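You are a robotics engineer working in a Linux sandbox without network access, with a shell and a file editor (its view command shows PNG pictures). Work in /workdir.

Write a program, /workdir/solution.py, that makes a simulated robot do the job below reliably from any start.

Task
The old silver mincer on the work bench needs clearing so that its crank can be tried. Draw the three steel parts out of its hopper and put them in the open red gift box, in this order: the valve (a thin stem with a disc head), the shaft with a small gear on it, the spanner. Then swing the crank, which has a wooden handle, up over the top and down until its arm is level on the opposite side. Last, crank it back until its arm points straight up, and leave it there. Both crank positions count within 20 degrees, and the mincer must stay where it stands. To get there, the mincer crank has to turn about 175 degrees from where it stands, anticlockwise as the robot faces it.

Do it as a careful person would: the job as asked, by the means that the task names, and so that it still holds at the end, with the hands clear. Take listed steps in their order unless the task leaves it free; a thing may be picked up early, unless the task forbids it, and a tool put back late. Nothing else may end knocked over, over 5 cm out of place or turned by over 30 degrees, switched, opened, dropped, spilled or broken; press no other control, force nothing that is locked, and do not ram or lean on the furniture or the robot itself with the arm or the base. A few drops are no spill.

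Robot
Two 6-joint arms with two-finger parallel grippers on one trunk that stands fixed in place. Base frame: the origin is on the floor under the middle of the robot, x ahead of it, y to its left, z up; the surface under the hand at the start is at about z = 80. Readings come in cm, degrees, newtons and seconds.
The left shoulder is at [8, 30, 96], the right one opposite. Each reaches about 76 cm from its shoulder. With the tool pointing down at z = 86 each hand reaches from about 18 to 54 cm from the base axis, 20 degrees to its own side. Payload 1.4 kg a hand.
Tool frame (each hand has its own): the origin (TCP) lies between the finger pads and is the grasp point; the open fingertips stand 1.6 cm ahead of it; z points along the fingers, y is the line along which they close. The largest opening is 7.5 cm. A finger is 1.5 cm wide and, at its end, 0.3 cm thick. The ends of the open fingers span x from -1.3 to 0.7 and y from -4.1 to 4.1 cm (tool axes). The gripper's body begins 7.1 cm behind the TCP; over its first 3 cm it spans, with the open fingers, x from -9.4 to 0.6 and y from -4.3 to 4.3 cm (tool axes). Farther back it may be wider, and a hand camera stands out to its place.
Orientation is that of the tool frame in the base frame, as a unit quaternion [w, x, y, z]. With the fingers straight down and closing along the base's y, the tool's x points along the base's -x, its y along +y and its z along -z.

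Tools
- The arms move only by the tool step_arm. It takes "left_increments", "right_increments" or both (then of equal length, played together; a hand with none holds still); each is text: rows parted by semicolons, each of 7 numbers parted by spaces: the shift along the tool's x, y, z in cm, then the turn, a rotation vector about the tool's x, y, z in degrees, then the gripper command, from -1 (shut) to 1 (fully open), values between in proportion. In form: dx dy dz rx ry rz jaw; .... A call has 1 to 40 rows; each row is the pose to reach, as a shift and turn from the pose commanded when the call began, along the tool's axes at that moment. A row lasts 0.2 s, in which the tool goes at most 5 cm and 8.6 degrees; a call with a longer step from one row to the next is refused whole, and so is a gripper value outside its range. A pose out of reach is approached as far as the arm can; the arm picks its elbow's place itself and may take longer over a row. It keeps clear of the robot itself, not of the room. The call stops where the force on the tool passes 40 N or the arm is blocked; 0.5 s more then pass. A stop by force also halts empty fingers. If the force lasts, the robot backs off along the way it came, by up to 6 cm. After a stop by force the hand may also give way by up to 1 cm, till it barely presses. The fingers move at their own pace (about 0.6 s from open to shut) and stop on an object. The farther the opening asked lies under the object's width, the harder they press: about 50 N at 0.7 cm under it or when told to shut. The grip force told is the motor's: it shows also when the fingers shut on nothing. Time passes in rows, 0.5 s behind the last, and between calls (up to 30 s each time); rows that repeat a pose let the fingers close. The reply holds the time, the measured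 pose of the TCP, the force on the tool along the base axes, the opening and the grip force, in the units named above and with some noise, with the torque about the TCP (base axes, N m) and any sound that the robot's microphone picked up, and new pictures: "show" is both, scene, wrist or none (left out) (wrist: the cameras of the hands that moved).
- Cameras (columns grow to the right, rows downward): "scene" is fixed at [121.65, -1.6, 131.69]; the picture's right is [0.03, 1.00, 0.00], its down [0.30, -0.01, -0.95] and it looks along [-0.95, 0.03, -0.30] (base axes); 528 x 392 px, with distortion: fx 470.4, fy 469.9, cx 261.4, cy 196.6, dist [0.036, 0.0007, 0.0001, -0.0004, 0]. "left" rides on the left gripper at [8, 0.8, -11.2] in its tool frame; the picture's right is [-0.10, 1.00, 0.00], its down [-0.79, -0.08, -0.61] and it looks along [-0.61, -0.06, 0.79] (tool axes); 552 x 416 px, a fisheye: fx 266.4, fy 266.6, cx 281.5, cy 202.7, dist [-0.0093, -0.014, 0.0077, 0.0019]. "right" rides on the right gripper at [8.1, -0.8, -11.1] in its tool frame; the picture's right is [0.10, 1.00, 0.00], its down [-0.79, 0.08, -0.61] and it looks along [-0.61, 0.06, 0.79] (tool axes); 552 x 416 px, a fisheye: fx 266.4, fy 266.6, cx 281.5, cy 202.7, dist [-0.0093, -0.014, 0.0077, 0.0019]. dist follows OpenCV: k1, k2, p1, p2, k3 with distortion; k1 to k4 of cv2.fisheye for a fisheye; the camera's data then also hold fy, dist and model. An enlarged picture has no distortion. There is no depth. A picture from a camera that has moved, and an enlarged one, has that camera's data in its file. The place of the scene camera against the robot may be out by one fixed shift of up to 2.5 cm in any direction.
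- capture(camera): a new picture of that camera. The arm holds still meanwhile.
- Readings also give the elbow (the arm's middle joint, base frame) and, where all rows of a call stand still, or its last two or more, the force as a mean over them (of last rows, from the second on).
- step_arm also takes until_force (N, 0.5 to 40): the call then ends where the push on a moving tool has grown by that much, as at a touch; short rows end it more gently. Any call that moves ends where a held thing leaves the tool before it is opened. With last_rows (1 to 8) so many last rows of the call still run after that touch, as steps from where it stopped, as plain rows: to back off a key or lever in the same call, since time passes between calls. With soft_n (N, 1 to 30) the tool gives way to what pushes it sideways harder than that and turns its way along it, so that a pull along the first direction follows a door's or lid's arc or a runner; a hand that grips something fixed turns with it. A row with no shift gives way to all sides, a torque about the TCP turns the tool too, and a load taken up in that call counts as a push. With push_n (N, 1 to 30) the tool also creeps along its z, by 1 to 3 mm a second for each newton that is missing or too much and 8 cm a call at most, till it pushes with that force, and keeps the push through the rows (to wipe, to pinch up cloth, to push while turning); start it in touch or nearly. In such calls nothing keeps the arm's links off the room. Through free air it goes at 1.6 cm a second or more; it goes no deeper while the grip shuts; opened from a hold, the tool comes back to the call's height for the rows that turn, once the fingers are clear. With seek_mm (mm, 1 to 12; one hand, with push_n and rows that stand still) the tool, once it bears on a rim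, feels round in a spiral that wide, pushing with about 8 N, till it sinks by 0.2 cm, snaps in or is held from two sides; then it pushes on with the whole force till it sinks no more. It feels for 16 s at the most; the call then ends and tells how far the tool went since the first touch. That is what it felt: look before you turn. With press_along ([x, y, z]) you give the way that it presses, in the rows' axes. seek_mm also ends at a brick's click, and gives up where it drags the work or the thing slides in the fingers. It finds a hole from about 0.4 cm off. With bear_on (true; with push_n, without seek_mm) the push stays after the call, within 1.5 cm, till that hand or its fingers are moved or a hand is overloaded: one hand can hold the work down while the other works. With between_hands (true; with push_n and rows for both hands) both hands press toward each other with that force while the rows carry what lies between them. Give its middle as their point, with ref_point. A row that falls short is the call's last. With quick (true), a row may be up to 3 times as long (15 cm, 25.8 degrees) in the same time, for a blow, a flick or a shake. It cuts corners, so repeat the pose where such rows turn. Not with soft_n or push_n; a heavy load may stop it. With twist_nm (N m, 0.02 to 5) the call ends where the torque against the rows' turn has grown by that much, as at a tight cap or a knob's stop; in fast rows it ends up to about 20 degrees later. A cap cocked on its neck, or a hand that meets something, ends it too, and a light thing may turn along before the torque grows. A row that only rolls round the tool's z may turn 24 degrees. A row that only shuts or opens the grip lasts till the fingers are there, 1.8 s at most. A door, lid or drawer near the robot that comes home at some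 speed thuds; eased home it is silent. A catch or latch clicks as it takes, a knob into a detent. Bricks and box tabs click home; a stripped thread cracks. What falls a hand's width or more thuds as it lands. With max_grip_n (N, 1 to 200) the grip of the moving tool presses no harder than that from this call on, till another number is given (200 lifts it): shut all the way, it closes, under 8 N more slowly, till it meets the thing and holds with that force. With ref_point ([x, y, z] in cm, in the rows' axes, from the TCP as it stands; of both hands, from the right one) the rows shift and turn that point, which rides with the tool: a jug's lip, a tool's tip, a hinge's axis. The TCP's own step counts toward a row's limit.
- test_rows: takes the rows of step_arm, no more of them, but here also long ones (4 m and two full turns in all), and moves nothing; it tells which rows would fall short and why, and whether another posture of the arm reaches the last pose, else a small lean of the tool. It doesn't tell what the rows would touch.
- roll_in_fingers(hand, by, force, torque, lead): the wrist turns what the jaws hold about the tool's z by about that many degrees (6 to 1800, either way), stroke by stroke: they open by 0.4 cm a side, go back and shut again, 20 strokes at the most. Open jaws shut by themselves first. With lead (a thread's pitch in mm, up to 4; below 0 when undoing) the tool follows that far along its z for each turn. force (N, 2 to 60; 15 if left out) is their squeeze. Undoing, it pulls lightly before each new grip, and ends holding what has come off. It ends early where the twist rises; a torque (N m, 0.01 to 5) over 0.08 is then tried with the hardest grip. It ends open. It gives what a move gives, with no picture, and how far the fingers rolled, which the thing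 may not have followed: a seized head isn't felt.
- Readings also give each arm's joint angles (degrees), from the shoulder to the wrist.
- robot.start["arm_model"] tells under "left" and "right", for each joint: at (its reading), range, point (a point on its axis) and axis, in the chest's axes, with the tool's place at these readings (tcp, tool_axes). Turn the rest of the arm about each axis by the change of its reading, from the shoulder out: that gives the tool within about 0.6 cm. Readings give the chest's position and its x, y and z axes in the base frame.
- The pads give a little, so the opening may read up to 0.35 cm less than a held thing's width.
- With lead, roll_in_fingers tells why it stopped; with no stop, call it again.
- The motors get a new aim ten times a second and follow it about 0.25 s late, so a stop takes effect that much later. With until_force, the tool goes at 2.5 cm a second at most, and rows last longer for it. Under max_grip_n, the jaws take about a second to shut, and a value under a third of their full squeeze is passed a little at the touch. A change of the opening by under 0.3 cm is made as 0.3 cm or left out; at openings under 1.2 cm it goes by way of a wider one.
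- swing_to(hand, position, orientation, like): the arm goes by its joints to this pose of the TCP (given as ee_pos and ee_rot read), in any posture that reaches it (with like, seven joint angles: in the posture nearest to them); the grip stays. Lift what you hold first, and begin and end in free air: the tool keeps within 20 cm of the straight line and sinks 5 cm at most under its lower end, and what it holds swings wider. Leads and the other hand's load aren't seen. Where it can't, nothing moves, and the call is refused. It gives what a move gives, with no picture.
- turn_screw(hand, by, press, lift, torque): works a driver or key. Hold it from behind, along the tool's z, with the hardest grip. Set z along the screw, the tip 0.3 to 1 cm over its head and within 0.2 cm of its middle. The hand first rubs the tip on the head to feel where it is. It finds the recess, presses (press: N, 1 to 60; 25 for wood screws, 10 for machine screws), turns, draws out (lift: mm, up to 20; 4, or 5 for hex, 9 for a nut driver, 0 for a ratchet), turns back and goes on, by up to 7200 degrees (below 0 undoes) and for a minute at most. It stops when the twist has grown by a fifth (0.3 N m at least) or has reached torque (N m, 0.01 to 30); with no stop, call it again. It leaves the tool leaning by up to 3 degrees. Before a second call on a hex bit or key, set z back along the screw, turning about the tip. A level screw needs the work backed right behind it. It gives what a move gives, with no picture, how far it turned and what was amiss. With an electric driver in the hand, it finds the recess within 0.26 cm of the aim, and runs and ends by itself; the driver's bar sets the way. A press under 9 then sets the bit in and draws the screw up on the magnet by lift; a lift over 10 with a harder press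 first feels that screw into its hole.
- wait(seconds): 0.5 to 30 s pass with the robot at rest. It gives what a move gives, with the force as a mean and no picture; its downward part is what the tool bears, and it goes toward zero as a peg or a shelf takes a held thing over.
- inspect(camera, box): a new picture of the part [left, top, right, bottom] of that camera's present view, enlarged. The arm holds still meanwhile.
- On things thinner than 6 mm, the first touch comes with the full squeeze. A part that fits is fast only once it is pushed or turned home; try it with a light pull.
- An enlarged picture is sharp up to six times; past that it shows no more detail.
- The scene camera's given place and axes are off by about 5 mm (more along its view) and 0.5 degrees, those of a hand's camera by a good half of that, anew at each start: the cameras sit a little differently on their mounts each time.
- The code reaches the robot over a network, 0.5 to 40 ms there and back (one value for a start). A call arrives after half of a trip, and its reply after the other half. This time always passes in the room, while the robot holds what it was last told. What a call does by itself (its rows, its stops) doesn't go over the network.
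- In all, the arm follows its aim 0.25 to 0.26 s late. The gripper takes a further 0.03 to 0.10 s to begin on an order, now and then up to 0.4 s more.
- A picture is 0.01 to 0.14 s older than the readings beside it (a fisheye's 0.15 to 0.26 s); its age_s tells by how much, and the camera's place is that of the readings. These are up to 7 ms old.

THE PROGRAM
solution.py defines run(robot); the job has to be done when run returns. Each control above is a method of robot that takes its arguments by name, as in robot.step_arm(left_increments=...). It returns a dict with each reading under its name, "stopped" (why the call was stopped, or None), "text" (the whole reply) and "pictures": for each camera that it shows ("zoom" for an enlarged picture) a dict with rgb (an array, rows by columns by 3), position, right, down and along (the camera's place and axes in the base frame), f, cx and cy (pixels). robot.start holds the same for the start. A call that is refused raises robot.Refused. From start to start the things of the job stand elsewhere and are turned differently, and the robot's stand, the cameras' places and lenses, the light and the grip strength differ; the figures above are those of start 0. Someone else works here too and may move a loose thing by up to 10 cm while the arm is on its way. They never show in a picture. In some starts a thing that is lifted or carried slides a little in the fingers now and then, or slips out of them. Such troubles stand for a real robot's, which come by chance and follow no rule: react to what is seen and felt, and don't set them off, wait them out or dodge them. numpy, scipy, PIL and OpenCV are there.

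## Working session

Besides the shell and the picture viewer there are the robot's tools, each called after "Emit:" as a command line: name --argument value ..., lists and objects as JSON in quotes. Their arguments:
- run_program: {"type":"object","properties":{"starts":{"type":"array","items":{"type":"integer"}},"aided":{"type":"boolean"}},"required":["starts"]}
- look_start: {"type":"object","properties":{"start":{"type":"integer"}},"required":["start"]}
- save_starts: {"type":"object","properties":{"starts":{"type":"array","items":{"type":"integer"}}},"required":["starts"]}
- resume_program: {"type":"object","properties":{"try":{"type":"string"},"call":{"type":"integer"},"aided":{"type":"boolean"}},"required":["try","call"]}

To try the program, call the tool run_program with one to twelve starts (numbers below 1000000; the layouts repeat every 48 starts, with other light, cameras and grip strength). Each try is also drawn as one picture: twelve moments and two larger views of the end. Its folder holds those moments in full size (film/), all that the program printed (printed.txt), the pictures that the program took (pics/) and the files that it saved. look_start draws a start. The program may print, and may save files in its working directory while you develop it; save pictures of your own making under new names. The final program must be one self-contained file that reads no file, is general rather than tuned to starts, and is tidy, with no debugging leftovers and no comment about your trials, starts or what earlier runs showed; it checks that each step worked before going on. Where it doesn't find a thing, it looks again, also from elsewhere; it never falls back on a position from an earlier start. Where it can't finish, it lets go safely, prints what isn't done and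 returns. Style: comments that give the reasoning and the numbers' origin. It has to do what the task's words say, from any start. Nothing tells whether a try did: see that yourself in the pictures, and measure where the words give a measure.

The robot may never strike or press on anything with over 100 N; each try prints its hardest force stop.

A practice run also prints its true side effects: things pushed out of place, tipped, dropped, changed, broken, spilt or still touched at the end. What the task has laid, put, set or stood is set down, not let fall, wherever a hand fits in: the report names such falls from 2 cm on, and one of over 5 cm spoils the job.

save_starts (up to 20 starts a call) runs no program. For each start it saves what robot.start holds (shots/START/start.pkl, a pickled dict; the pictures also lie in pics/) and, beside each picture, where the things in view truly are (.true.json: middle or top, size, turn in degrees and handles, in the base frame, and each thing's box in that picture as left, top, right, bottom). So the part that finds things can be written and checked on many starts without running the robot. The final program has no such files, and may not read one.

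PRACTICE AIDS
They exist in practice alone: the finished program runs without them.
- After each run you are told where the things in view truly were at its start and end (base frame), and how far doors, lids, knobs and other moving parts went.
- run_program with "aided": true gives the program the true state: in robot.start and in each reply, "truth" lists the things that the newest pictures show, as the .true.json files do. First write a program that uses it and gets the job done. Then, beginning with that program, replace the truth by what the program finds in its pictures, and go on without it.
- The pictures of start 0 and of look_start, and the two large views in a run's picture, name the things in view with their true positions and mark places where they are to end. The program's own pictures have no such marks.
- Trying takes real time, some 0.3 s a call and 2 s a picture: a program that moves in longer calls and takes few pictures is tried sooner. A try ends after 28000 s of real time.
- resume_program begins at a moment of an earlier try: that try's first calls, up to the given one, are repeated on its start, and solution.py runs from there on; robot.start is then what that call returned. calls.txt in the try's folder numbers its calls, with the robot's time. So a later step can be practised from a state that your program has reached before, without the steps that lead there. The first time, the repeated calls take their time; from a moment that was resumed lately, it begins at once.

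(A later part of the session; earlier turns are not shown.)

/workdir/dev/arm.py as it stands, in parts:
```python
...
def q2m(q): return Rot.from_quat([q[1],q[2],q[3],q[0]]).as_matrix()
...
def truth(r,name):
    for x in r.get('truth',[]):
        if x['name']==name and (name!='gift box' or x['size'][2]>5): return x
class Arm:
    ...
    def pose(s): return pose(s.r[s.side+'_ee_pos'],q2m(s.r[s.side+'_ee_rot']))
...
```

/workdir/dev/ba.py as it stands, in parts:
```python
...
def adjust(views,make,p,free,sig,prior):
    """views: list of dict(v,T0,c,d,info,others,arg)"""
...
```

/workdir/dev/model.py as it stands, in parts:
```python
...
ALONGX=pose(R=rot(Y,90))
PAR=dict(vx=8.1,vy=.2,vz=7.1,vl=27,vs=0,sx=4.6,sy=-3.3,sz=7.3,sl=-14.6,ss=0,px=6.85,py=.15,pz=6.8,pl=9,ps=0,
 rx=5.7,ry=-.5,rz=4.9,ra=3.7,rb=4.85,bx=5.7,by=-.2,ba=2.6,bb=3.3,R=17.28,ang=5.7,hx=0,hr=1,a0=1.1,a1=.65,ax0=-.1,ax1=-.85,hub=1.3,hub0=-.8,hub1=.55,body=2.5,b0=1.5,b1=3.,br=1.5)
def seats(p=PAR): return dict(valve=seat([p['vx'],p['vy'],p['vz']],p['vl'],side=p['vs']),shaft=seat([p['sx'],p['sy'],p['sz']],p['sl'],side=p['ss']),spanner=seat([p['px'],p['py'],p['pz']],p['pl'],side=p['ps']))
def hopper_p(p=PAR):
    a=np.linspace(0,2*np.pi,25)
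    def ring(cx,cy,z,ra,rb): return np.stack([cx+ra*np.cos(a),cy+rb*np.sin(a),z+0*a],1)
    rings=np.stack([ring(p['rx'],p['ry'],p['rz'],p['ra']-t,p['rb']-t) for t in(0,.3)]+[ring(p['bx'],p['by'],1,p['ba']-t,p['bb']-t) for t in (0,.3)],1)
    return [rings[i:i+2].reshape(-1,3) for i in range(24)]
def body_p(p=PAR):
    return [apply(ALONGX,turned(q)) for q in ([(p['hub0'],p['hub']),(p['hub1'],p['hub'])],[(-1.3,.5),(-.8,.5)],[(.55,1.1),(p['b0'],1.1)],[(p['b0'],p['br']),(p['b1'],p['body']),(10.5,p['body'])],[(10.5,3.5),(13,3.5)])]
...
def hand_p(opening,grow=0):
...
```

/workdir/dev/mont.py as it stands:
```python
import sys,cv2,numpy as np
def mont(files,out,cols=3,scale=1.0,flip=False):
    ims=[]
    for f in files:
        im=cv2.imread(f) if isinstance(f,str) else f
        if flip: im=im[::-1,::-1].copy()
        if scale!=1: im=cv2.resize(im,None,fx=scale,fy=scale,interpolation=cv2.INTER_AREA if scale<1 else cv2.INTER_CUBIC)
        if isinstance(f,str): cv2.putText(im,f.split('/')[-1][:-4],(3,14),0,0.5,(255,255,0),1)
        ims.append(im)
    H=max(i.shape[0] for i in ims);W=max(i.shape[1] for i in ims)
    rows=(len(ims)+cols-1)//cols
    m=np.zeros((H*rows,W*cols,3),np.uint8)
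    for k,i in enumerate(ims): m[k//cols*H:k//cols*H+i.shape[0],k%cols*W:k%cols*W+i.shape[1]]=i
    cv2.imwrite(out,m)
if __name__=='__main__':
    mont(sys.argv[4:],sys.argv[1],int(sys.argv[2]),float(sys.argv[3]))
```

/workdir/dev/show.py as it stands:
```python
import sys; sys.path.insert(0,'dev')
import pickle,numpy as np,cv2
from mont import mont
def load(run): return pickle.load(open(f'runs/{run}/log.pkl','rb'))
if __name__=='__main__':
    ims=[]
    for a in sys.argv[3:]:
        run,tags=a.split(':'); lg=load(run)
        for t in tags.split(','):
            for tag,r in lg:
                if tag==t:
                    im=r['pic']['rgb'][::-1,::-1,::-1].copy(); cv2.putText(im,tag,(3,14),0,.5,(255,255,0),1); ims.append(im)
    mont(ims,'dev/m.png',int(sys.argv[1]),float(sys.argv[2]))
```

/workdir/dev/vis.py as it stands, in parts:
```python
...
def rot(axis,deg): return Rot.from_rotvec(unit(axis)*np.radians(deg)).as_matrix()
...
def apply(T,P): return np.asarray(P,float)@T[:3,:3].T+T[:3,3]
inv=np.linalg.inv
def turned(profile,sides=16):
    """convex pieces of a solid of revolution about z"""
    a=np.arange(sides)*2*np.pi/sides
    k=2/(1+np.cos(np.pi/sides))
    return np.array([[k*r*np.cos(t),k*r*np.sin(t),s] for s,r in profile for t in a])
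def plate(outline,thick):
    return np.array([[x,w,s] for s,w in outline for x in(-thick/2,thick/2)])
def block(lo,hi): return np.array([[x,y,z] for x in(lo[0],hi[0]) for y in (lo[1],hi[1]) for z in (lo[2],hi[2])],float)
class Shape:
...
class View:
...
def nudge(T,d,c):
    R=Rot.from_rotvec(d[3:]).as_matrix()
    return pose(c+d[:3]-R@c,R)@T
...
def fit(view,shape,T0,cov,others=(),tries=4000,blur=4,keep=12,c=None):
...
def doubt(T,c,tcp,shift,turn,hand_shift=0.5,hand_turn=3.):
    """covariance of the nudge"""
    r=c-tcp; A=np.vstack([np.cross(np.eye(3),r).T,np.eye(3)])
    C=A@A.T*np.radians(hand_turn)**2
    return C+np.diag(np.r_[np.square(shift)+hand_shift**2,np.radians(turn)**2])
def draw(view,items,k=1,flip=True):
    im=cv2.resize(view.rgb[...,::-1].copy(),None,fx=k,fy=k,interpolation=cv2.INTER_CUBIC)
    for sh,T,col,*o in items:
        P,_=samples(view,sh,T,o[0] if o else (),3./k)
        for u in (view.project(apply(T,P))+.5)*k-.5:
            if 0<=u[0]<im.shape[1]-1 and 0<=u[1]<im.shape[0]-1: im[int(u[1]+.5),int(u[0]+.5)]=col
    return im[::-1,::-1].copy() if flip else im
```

View /workdir/dev/m.png

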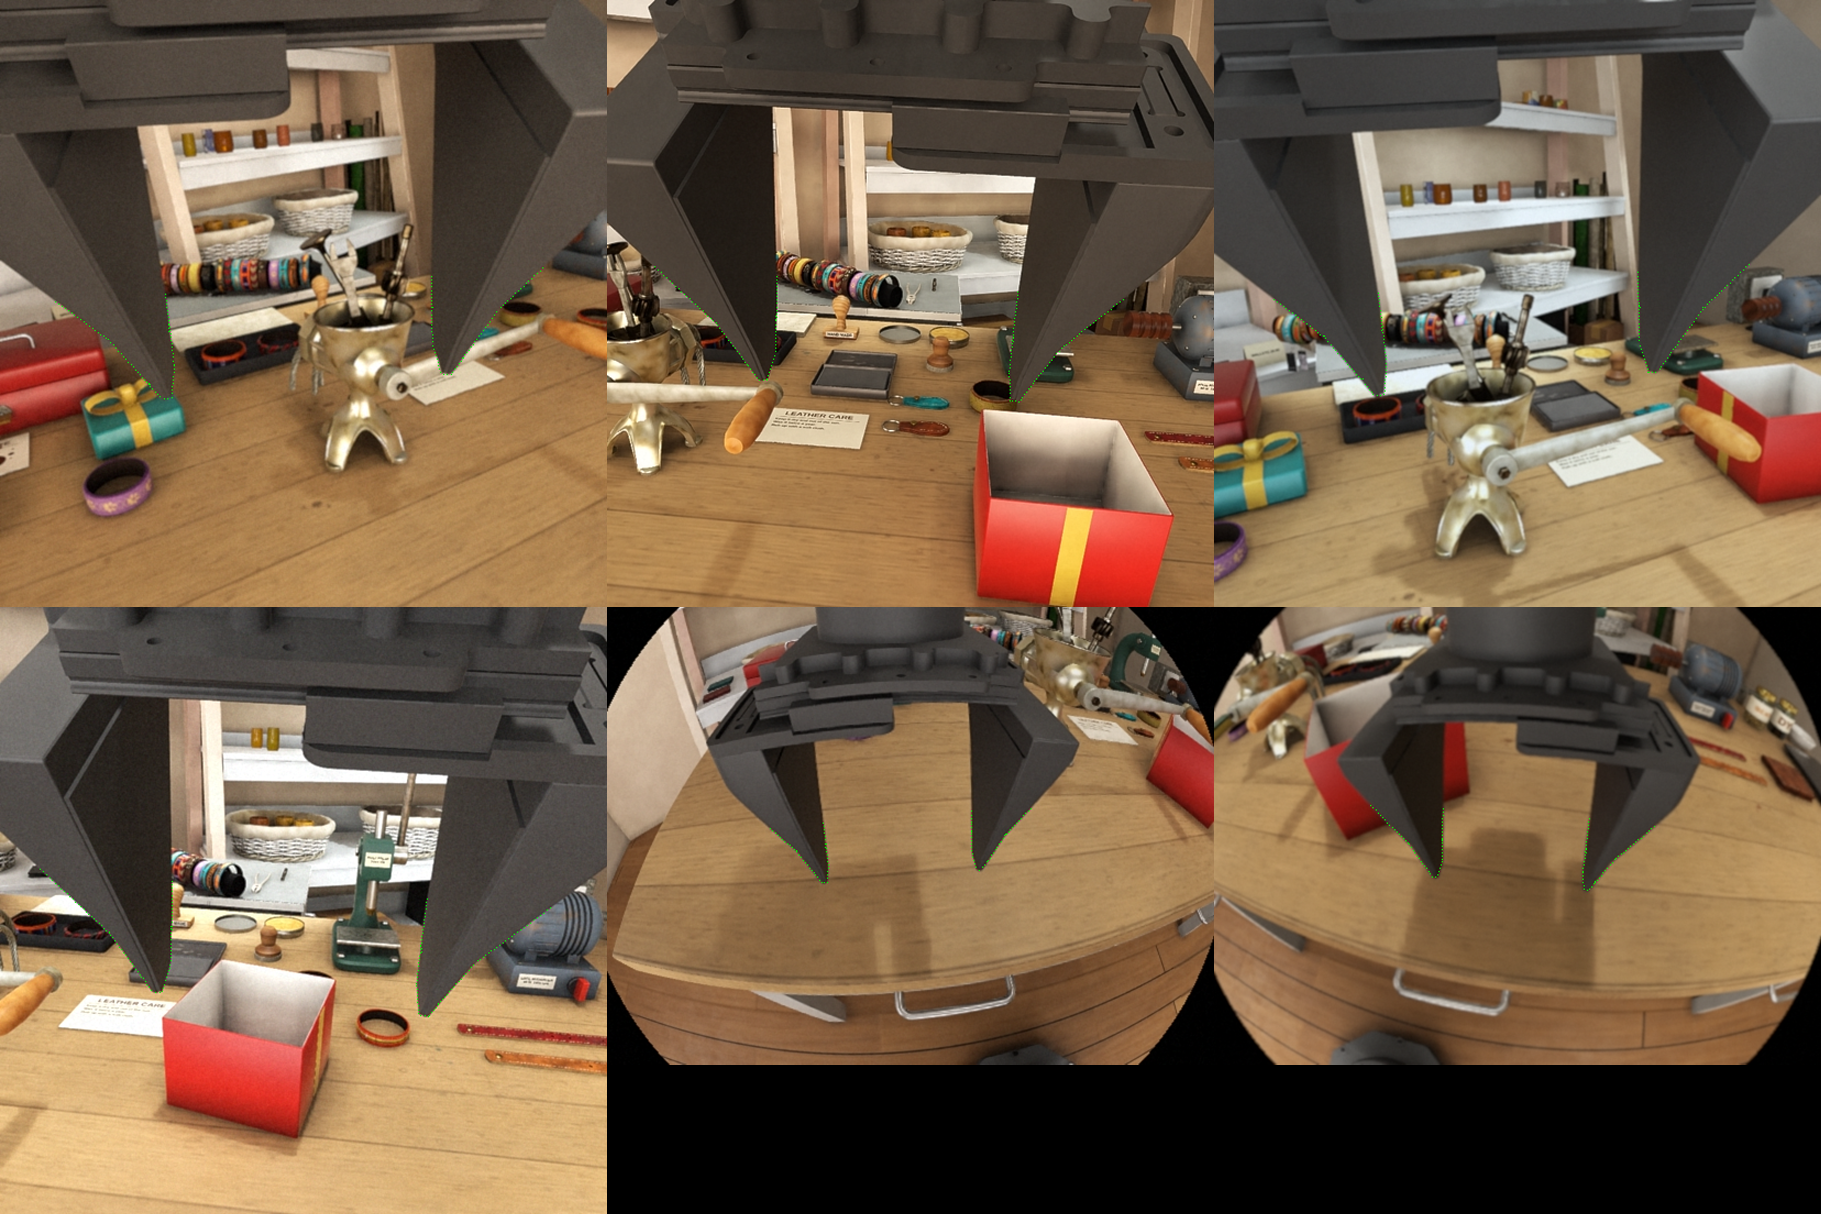

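```bash
cd /workdir && cat > dev/t4.py <<'EOF'
import sys; sys.path.insert(0,'dev')
from ba import *
FINGER=[(1.4,-.53,.27),(.5,-1.34,.37),(-1.5,-2.95,.76),(-4.2,-5.2,1.9)]
def fingers(w):
    secs=[[(x,w/2+y,z) for x in (x0,.58) for y in(0,t)] for z,x0,t in FINGER]
    return [np.array(a+b)*[1,s,1] for s in(1,-1) for a,b in zip(secs,secs[1:])]
covm=np.diag(np.r_[[.28**2]*3,[np.radians(.3)**2]*3]); mask=Shape([block((-12,-9,-9),(1,9,-3.6))])
def mount(d,H,w=7.5):
    v=View(d); T,i=fit(v,Shape(fingers(w)),H,covm,[(mask,H)],tries=1500,blur=3 if v.fish else 6,keep=3,c=v.eye)
    return inv(T)@v.T,i
if __name__=='__main__':
  for run in ('007_start3','007_start16','007_start22'):
    lg=dict(load(run)); st=lg['start']
    for side in('left','right'):
        H=pose(st[side+'_ee_pos'],q2m(st[side+'_ee_rot']))
        C0=inv(H)@View(st['pictures'][side]).T
        C1,i1=mount(st['pictures'][side],H); r=lg[side+'tips']; C2,i2=mount(r['pic'],r['H'])
        print(run,side,apply(C1@inv(C0),[0,0,0]).round(2),apply(C2@inv(C0),[0,0,0]).round(2),'%.2f %.2f'%(i1['q'],i2['q']),np.sqrt(np.diag(i1['cov']))[:3].round(2))
EOF
python dev/t4.py
cat > dev/model2.py <<'EOF'
from model import *
P2=dict(PAR,ba=2.9,bb=4.0,bz=1.,vr=1.72,vd0=5.07,vd1=5.35,vn=.85,vn0=4.75,vst=.29,gr=1.18,g0=-.9,g1=1.0,se=5.62,sr=.4,sh=.45,sh0=4.35,pw=.52,ph=1.2,pe=4.9,pj=.52,pt=.85,pn=1.55,pq=3.3,ps2=2.6,pw2=1.12,sc=.6,
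  h0=-9.05,h1=-1.35,hr0=.6,hr1=1.,hr2=1.17,hr3=1.15,hr4=1.02,hr5=.85,fl=1.1,fl1=-.4)
def parts2(p,cut=None):
    c=lambda s,k:max(s,cut[k]) if cut else s
    valve=[turned([(c(-5.4,0),p['vst']),(3.7,p['vst'])],10),turned([(3.7,p['vst']),(4.4,.45)],10),turned([(4.4,.45),(p['vn0'],p['vn'])],12),turned([(p['vn0'],p['vn']),(p['vd0'],p['vr']),(p['vd1'],p['vr'])],20)]
    shaft=[turned([(c(-5.65,1),.45),(-1.65,.45)],10),turned([(-1.65,p['sc']),(1.3,p['sc'])],12),turned([(p['g0'],p['gr']),(p['g1'],p['gr'])],16),turned([(1.3,p['sr']),(p['sh0'],p['sr'])],10),turned([(p['sh0'],p['sh']),(p['se'],p['sh'])],10)]
    jaw=[(p['pq'],p['pj']),(p['pq'],p['ph']),(4.2,p['ph']-.05),(p['pe'],p['pt']),(p['pe'],p['pj'])]
    sp=[plate([(s,k*p['pw']) for s in (c(-4.9,2),p['pn']) for k in(1,-1)],.38),plate([(s,k*w) for s,w in[(p['pn'],p['pw']),(p['ps2'],p['pw2']),(p['pq'],p['ph'])] for k in(1,-1)],.4),plate(jaw,.4),plate([(s,-w) for s,w in jaw],.4)]
    return dict(valve=valve,shaft=shaft,spanner=sp)
def crank2(ang,p):
    R=p['R']
    h=[apply(pose([0,-R,0])@ALONGX,turned(q)) for q in ([(p['h0'],p['hr0']),(-8,p['hr1']),(-6.5,p['hr2']),(-5,p['hr3']),(-3,p['hr4']),(p['h1'],p['hr5'])],[(p['h1'],p['fl']),(p['fl1'],p['fl'])])]
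    arm=np.array([[x+t,-r,k*w] for r,x,w in((0,p['ax0'],p['a0']),(R,p['ax1'],p['a1'])) for t in(-.2,.2) for k in(1,-1)])
    return [q@rot(X,-ang).T for q in h+[arm]]
def make(p,arg=None):
    S=seats(p); PP=parts2(p,(-2.9,-2.9,-2.3))
    return hopper_p(p)+body_p(p)+crank2(p['ang'],p)+[apply(S[n],q) for n in PP for q in PP[n]]
EOF
cat > dev/t5.py <<'EOF'
import sys; sys.path.insert(0,'dev')
from t4 import *
from model2 import P2,make
p=dict(P2); M=Shape(make(p)); views=[]
def add(d,H,K,piv,tag):
    v=View(d); v.T=H@K@inv(H)@v.T; T0=pose(piv); c=apply(T0,[6,-1,6]); oth=[(Shape(hand_p(7.5,.3)),H)]
    cov=doubt(T0,c,H[:3,3],[.1,.1,.1],[.1,.1,.1],.7,3)
    T,i=fit(v,M,T0,cov,oth,tries=5000,blur=4 if v.fish else 8,c=c,keep=6)
    views.append(dict(v=v,T0=T0,c=c,d=i['d'],info=inv(cov),others=oth,tag=tag)); v._m={.7:v._m[.7]}; v._e=0
for run in ('007_start3','007_start16','007_start22'):
    lg=load(run); st=lg[0][1]; piv=np.array(truth(st,'mincer crank')['pivot']); K={}
    for side in('left','right'):
        H=pose(st[side+'_ee_pos'],q2m(st[side+'_ee_rot'])); K[side]=mount(st['pictures'][side],H)[0]@inv(inv(H)@View(st['pictures'][side]).T)
    for tag,r in lg:
        if tag[1]=='z' and not(tag[:4]=='Lzlo' and run!='007_start3'): add(r['pic'],r['H'],K[r['side']],piv,run[-2:]+tag)
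lg=load('005_start0'); st=lg[0][1]; piv=np.array(truth(st,'mincer crank')['pivot'])
for side in('left','right'):
    H=pose(st[side+'_ee_pos'],q2m(st[side+'_ee_rot'])); K[side]=mount(st['pictures'][side],H)[0]@inv(inv(H)@View(st['pictures'][side]).T)
for tag,r in lg[3:]:
    side='left' if 'left' in tag else 'right'
    if tag[0]!='z': H=pose(r[side+'_ee_pos'],q2m(r[side+'_ee_rot']))
    else: add(r['pictures']['zoom'],H,K[side],piv,tag)
free=[k for k in p if k not in('hx','hr','bz','br','b0','b1')]
prior={k:(v,.25) for k,v in p.items()}
for k in('vx','vy','vz','sx','sy','sz','px','py','pz','R'): prior[k]=(p[k],.04)
for k in('vl','sl','pl','vs','ss','ps','ang'): prior[k]=(p[k],1.)
for k in('ba','bb','bx','by','body'): prior[k]=(p[k],.6)
for sig in [5,5,4,4,4,3,3,3,2,2,2,2,1.5,1.5,1.5,1.2,1.2,1.2]:
    p,q,sd=adjust(views,make,p,free,sig,prior)
print(q,' '.join('%s %.2f(%+.2f)'%(k,v,v-P2[k]) for k,v in p.items()))
pickle.dump(p,open('dev/par.pkl','wb'))
for w in views: print(w['tag'],'%.2f'%w['q'],w['d'][:3].round(2),np.degrees(w['d'][3:]).round(1))
S=Shape(make(p)); sel=[w for w in views if w['tag'] in('t3Lztop0','t3Lztop1','t3Lzprevalve','t3Rzlook0','t3Rztop1','16Lzprespanner')]
mont([draw(w['v'],[(S,nudge(w['T0'],w['d'],w['c']),(0,255,0),w['others'])],1) for w in sel],'dev/m.png',3,1.15)
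EOF
time python dev/t5.py
```

```text
007_start3 left [-0.29 -0.06 -0.76] [-0.23 -0.09 -0.93] 0.75 0.42 [0.06 0.08 0.11]
007_start3 right [ 0.14  0.23 -0.28] [ 0.17  0.2  -0.39] 0.67 0.55 [0.07 0.08 0.11]
007_start16 left [-0.3  -0.13  0.6 ] [-0.3  -0.15  0.59] 0.67 0.48 [0.06 0.08 0.1 ]
007_start16 right [ 0.26 -0.37 -0.62] [ 0.31 -0.42 -0.76] 0.75 0.45 [0.06 0.08 0.11]
007_start22 left [-0.08 -0.19  0.33] [-0.07 -0.21  0.3 ] 0.74 0.50 [0.06 0.08 0.11]
007_start22 right [-0.25 -0.01 -0.16] [-0.23 -0.03 -0.23] 0.72 0.57 [0.06 0.08 0.1 ]
0.25751963260614896 vx 8.21(+0.11) vy 0.32(+0.12) vz 7.10(-0.00) vl 26.73(-0.27) vs -1.49(-1.49) sx 4.69(+0.09) sy -3.16(+0.14) sz 7.02(-0.28) sl -13.66(+0.94) ss -0.06(-0.06) px 6.84(-0.01) py 0.19(+0.04) pz 6.59(-0.21) pl 9.39(+0.39) ps -0.98(-0.98) rx 5.94(+0.24) ry -0.53(-0.03) rz 4.74(-0.16) ra 4.50(+0.80) rb 4.81(-0.04) bx 5.92(+0.22) by -0.64(-0.44) ba 3.64(+0.74) bb 4.01(+0.01) R 17.39(+0.11) ang 6.32(+0.62) hx 0.00(+0.00) hr 1.00(+0.00) a0 1.06(-0.04) a1 0.48(-0.17) ax0 -0.04(+0.06) ax1 -0.77(+0.08) hub 1.35(+0.05) hub0 -0.75(+0.05) hub1 0.45(-0.10) body 2.79(+0.29) b0 1.50(+0.00) b1 3.00(+0.00) br 1.50(+0.00) bz 1.00(+0.00) vr 1.70(-0.02) vd0 5.09(+0.02) vd1 5.41(+0.06) vn 0.79(-0.06) vn0 4.82(+0.07) vst 0.22(-0.07) gr 1.17(-0.01) g0 -0.35(+0.55) g1 1.37(+0.37) se 5.93(+0.31) sr 0.33(-0.07) sh 0.43(-0.02) sh0 4.80(+0.45) pw 0.45(-0.07) ph 1.18(-0.02) pe 5.21(+0.31) pj 0.60(+0.08) pt 0.80(-0.05) pn 1.78(+0.23) pq 3.56(+0.26) ps2 2.88(+0.28) pw2 1.09(-0.03) sc 0.60(-0.00) h0 -9.01(+0.04) h1 -1.28(+0.07) hr0 0.71(+0.11) hr1 1.07(+0.07) hr2 1.17(+0.00) hr3 1.18(+0.03) hr4 1.03(+0.01) hr5 0.82(-0.03) fl 1.13(+0.03) fl1 -0.44(-0.04)
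t3Lzlook0 0.32 [ 0.12 -1.01  1.56] [-3.2 -1.2  1. ]
t3Lztop0 0.26 [-0.06 -0.85  1.7 ] [-2.9 -0.8  0.3]
t3Lzlook1 0.28 [-0.47 -1.22  1.09] [-3.5 -0.4  0.4]
t3Lztop1 0.25 [-0.47 -1.19  1.07] [-3.5 -0.6  1. ]
t3Lzlook2 0.35 [ 0.21 -0.57  1.93] [-2.5 -1.6  0.9]
t3Lztop2 0.27 [ 0.23 -0.53  1.87] [-2.5 -1.6  0.9]
t3Lzprevalve 0.23 [-0.87 -0.56  2.13] [-4.8 -3.8 -4.6]
t3Lzpreshaft 0.26 [-0.94 -0.74  1.85] [-5.5 -3.9 -2.9]
t3Lzprespanner 0.25 [-0.8  -0.36  2.03] [-5.8 -4.8 -6.4]
t3Rzlook0 0.30 [-0.41  1.57  2.28] [ 4.5 -1.   1.6]
t3Rztop0 0.15 [-0.15  1.84  2.12] [ 5.2 -1.8  1.2]
t3Rzlook1 0.26 [-0.23  1.26  1.87] [ 4.5 -0.9  1. ]
t3Rztop1 0.18 [-0.16  1.39  1.81] [ 5.1 -1.2  1.3]
16Lztop0 0.25 [-0.12 -0.56  1.61] [-2.4 -0.7  0.1]
16Lztop1 0.26 [ 0.01 -0.79  1.13] [-3.  -0.8  0.8]
16Lztop2 0.26 [ 0.27 -0.36  1.97] [-2.3 -2.1  0.6]
16Lzprevalve 0.24 [-0.76 -0.33  1.89] [-4.8 -5.8 -4.4]
16Lzpreshaft 0.19 [-0.65 -0.5   1.85] [-4.3 -4.4 -0.4]
16Lzprespanner 0.21 [-0.75  0.    1.85] [-3.8 -2.5 -4.9]
16Rzlook0 0.32 [ 0.86 -0.16 -1.11] [-0.1  1.3 -0.4]
16Rztop0 0.21 [ 0.75 -0.29 -0.96] [-0.   1.2 -0.6]
16Rzlook1 0.34 [ 0.62 -0.03 -0.77] [-0.1  1.  -0.8]
16Rztop1 0.21 [ 0.82 -0.08 -0.83] [ 0.4  0.4 -0.3]
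22Lztop0 0.25 [ 0.5   0.16 -1.29] [ 3.5  1.8 -1.7]
22Lztop1 0.22 [ 0.93  0.1  -0.54] [ 3.3  0.6 -1.6]
22Lztop2 0.27 [ 0.35 -0.25 -1.14] [ 2.6  0.3 -1.9]
22Lzprevalve 0.29 [ 1.09  0.22 -1.39] [ 1.3 -3.2 -3.7]
22Lzpreshaft 0.31 [ 1.15  0.38 -0.99] [ 1.6 -3.2 -2.1]
22Lzprespanner 0.27 [ 0.94  0.15 -1.39] [ 1.4 -3.  -4.2]
22Rzlook0 0.29 [0.42 0.39 0.16] [ 1.1 -0.1  0.2]
22Rztop0 0.21 [0.29 0.31 0.15] [0.8 0.4 0.1]
22Rzlook1 0.28 [0.48 0.11 0.23] [ 1.1 -0.1 -0.2]
22Rztop1 0.23 [0.34 0.07 0.18] [1.4 0.1 0.1]
zleft30_0 0.20 [-0.55 -0.16 -1.26] [ 0.8  2.3 -0.7]
zleft55_0 0.28 [ 0.14 -0.34 -0.79] [ 0.8  2.  -1.1]
zleft70_0 0.27 [ 0.2  -0.32 -0.97] [ 0.4  1.1 -1.5]
zleft55_30 0.30 [ 0.   -0.38 -0.64] [ 0.8  1.8 -1.1]
zleft55_-25 0.26 [ 0.25 -0.17 -0.93] [ 1.   1.7 -0.5]
zright30_0 0.24 [ 0.71 -0.06  0.78] [ 0.5 -2.  -3.7]
zright55_0 0.32 [0.39 0.45 0.92] [ 3.8  0.8 -0.4]
zright70_0 0.20 [0.16 0.58 1.2 ] [3.6 0.7 0.2]
zright55_30 0.27 [0.43 0.3  1.15] [ 3.3  1.1 -0.5]
zright55_-25 0.28 [0.8  0.27 0.76] [ 4.   0.3 -0.9]
real	2m5.950s
user	3m19.844s
sys	0m9.722s
```

View /workdir/dev/m.png

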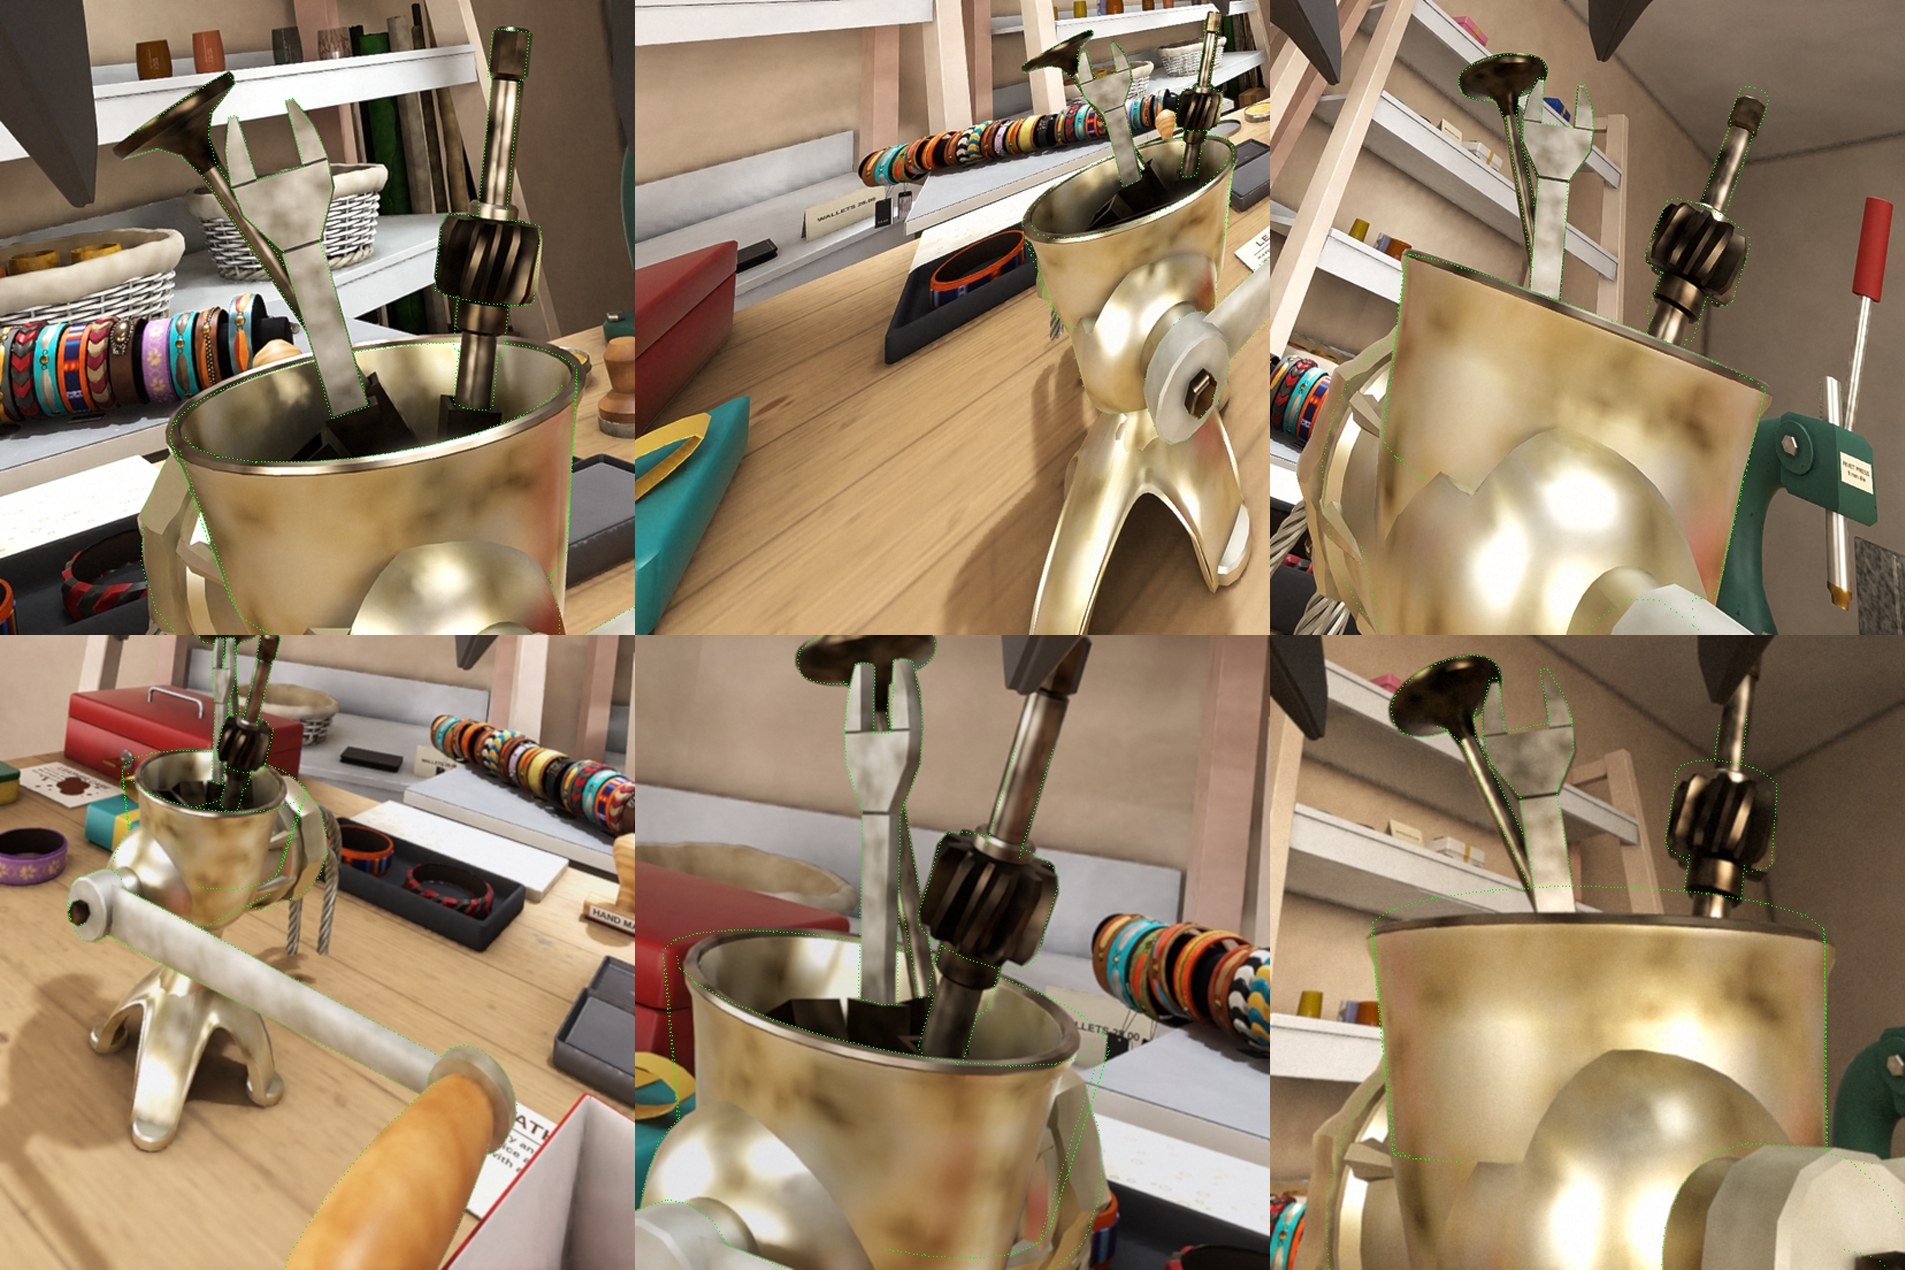

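```bash
cd /workdir && cat >> dev/model2.py <<'EOF'
def hopper_p(p):
    a=np.linspace(0,2*np.pi,25); Rz=rot(Z,p['ey'])
    def ring(cx,cy,z,ra,rb): return np.stack([ra*np.cos(a),rb*np.sin(a),0*a],1)@Rz.T+[cx,cy,z]
    rings=np.stack([ring(p['rx'],p['ry'],p['rz'],p['ra']-t,p['rb']-t) for t in(0,.3)]+[ring(p['bx'],p['by'],1,p['ba']-t,p['bb']-t) for t in (0,.3)],1)
    return [rings[i:i+2].reshape(-1,3) for i in range(24)]
P2.update(ey=-28,ra=3.6,rb=4.9,ba=2.9,bb=4.0,rx=5.9,ry=-.5,bx=5.9,by=-.55,rz=4.8,vst=.25,g0=-.6,g1=1.1,sr=.35,sh0=4.55,pw=.46,pj=.6,body=2.8,a1=.5,hr0=.7,hr1=1.07)
EOF
sed -i "s/for k in('ba','bb','bx','by','body'): prior\[k\]=(p\[k\],.6)/for k in('ba','bb','bx','by','body'): prior[k]=(p[k],.6)\nprior['ey']=(-28,15)/" dev/t5.py
time python dev/t5.py | cut -c1-1500
```

```text
0.27890238958913205 vx 8.41(+0.31) vy 0.21(+0.01) vz 7.07(-0.03) vl 25.99(-1.01) vs 0.16(+0.16) sx 4.79(+0.19) sy -3.32(-0.02) sz 6.92(-0.38) sl -14.28(+0.32) ss 1.48(+1.48) px 7.01(+0.16) py 0.06(-0.09) pz 6.52(-0.28) pl 9.02(+0.02) ps 0.93(+0.93) rx 5.93(+0.03) ry -0.44(+0.06) rz 4.68(-0.12) ra 3.82(+0.22) rb 4.89(-0.01) bx 5.77(-0.13) by -0.50(+0.05) ba 2.96(+0.06) bb 4.01(+0.01) R 17.51(+0.23) ang 5.28(-0.42) hx 0.00(+0.00) hr 1.00(+0.00) a0 1.08(-0.02) a1 0.49(-0.01) ax0 -0.02(+0.08) ax1 -0.90(-0.05) hub 1.41(+0.11) hub0 -0.72(+0.08) hub1 0.51(-0.04) body 2.81(+0.01) b0 1.50(+0.00) b1 3.00(+0.00) br 1.50(+0.00) bz 1.00(+0.00) vr 1.72(+0.00) vd0 5.11(+0.04) vd1 5.43(+0.08) vn 0.78(-0.07) vn0 4.83(+0.08) vst 0.22(-0.03) gr 1.19(+0.01) g0 -0.29(+0.31) g1 1.40(+0.30) se 6.08(+0.46) sr 0.36(+0.01) sh 0.45(-0.00) sh0 4.96(+0.41) pw 0.45(-0.01) ph 1.21(+0.01) pe 5.29(+0.39) pj 0.62(+0.02) pt 0.85(-0.00) pn 1.84(+0.29) pq 3.63(+0.33) ps2 2.96(+0.36) pw2 1.10(-0.02) sc 0.61(+0.01) h0 -9.09(-0.04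) h1 -1.36(-0.01) hr0 0.69(-0.01) hr1 1.08(+0.01) hr2 1.18(+0.01) hr3 1.19(+0.04) hr4 1.03(+0.01) hr5 0.83(-0.02) fl 1.14(+0.04) fl1 -0.55(-0.15) ey -30.92(-2.92)
t3Lzlook0 0.28 [ 0.18 -0.99  1.54] [-4.7 -2.4  1.1]
t3Lztop0 0.27 [ 0.26 -0.98  1.66] [-4.9 -3.8  2. ]
t3Lzlook1 0.30 [-0.46 -1.12  1.03] [-5.  -1.5  0.8]
t3Lztop1 0.30 [-0.4  -1.12  1.  ] [-4.7 -2.6  1.5]
t3Lzlook2 0.31 [ 0.3  -0.71  1.92] [-3.8 -2.5  1.2]
t3Lztop2 0.21 [ 0.54 -0.91  1.82] [-7.1 -6.2  2.2]
t3Lzprevalve 0.28 [-0.57 -0.71  2.29] [-4.7 -3.6  1. ]
t3Lzpreshaft 0.28 [-0.66 -0.83  2.05] [-5.7 -3.2  0.6]
t3Lzprespanner 0.24 [-0.45 -0.52  2.24] [-5.1 -3.4  1.1]
t3Rzlook0 0.31 [-0.39  1.84  2.3 ] [ 3.  -1.9  1.5]
t3Rztop0 0.22 [-0.36  1.88  2.24] [ 2.8 -1.9  1.5]
t3Rzlook1 0.29 [-0.21  1.55  1.9 ] [ 3.2 -1.7  1.2]
t3Rztop1 0.24 [-0.28  1.5   1.86] [ 3.3 -1.7  1.2]
16Lztop0 0.25 [ 0.13 -0.64  1.58] [-4.2 -3.5  0.6]
16Lztop1 0.29 [ 0.05 -0.69  1.08] [-4.1 -2.5  1.3]
16Lztop2 0.24 [ 0.53 -0.64  1.96] [-4.  -4.1  1.4]
16Lzprevalve 0.32 [-0.48 -0.48  2.01] [-5.2 -5.8  2.4]
16Lzpreshaft 0.25 [-0.62 -0.5   2.05] [-4.9 -3.5  0.5]
16Lzprespanner 0.21 [-0.36 -0.19  1.94] [-4.6 -3.7  1.1]
16Rzlook0 0.34 [ 0.92  0.13 -1.14] [-1.5  0.4 -0.3]
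16Rztop0 0.27 [ 0.98  0.13 -1.04] [-1.4 -0.  -0.3]
16Rzlook1 0.37 [ 0.7   0.25 -0.77] [-1.4  0.1 -0.6]
16Rztop1 0.29 [ 0.72  0.06 -0.8 ] [-1.3 -0.1 -0.4]
22Lztop0 0.24 [ 0.68  0.14 -1.32] [ 1.6 -0.8 -2.7]
22Lztop1 0.26 [ 1.01  0.2  -0.59] [ 2.1 -1.2 -1.1]
22Lztop2 0.27 [ 0.63 -0.54 -1.19] [ 0.9 -1.9 -0.7]
22Lzprevalve 0.30 [ 1.01  0.32 -1.34] [ 0.3 -3.9 -4.1]
22Lzpreshaft 0.34 [ 1.12  0.49 -0.93] [ 1.5 -3.1 -1.8]
22Lzprespanner 0.28 [ 1.1   0.13 -1.26] [ 1.1 -3.2 -2.6]
22Rzlook0 0.31 [0.48 0.67 0.13] [-0.3 -0.8  0.3]
22Rztop0 0.26 [0.49 0.72 0.06] [-0.3 -1.   0.3]
22Rzlook1 0.31 [0.52 0.41 0.24] [-0.3 -1.   0.1]
22Rztop1 0.28 [0.44 0.3  0.17] [-0.  -1.1  0.1]
zleft30_0 0.23 [-0.44 -0.17 -1.42] [-0.1  1.6 -0.2]
zleft55_0 0.30 [ 0.34 -0.39 -0.88] [-0.6  0.2 -0.6]
zleft70_0 0.25 [ 0.43 -0.37 -0.99] [-0.9 -0.1 -1.2]
zleft55_30 0.29 [ 0.07 -0.49 -0.7 ] [-0.6  0.3 -0.5]
zleft55_-25 0.30 [ 0.35 -0.04 -0.97] [0.  0.8 0.3]
zright30_0 0.33 [0.9  0.57 0.62] [ 2.2  0.5 -1.4]
zright55_0 0.31 [0.44 0.71 0.93] [ 2.4  0.3 -0.5]
zright70_0 0.23 [0.21 0.85 1.24] [2.2 0.  0.2]
zright55_30 0.23 [0.49 0.69 1.13] [ 1.8  0.4 -0.3]
zright55_-25 0.29 [0.93 0.57 0.74] [ 2.7 -0.5 -0.8]
real	1m58.646s
user	3m10.755s
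sys	0m9.005s
```

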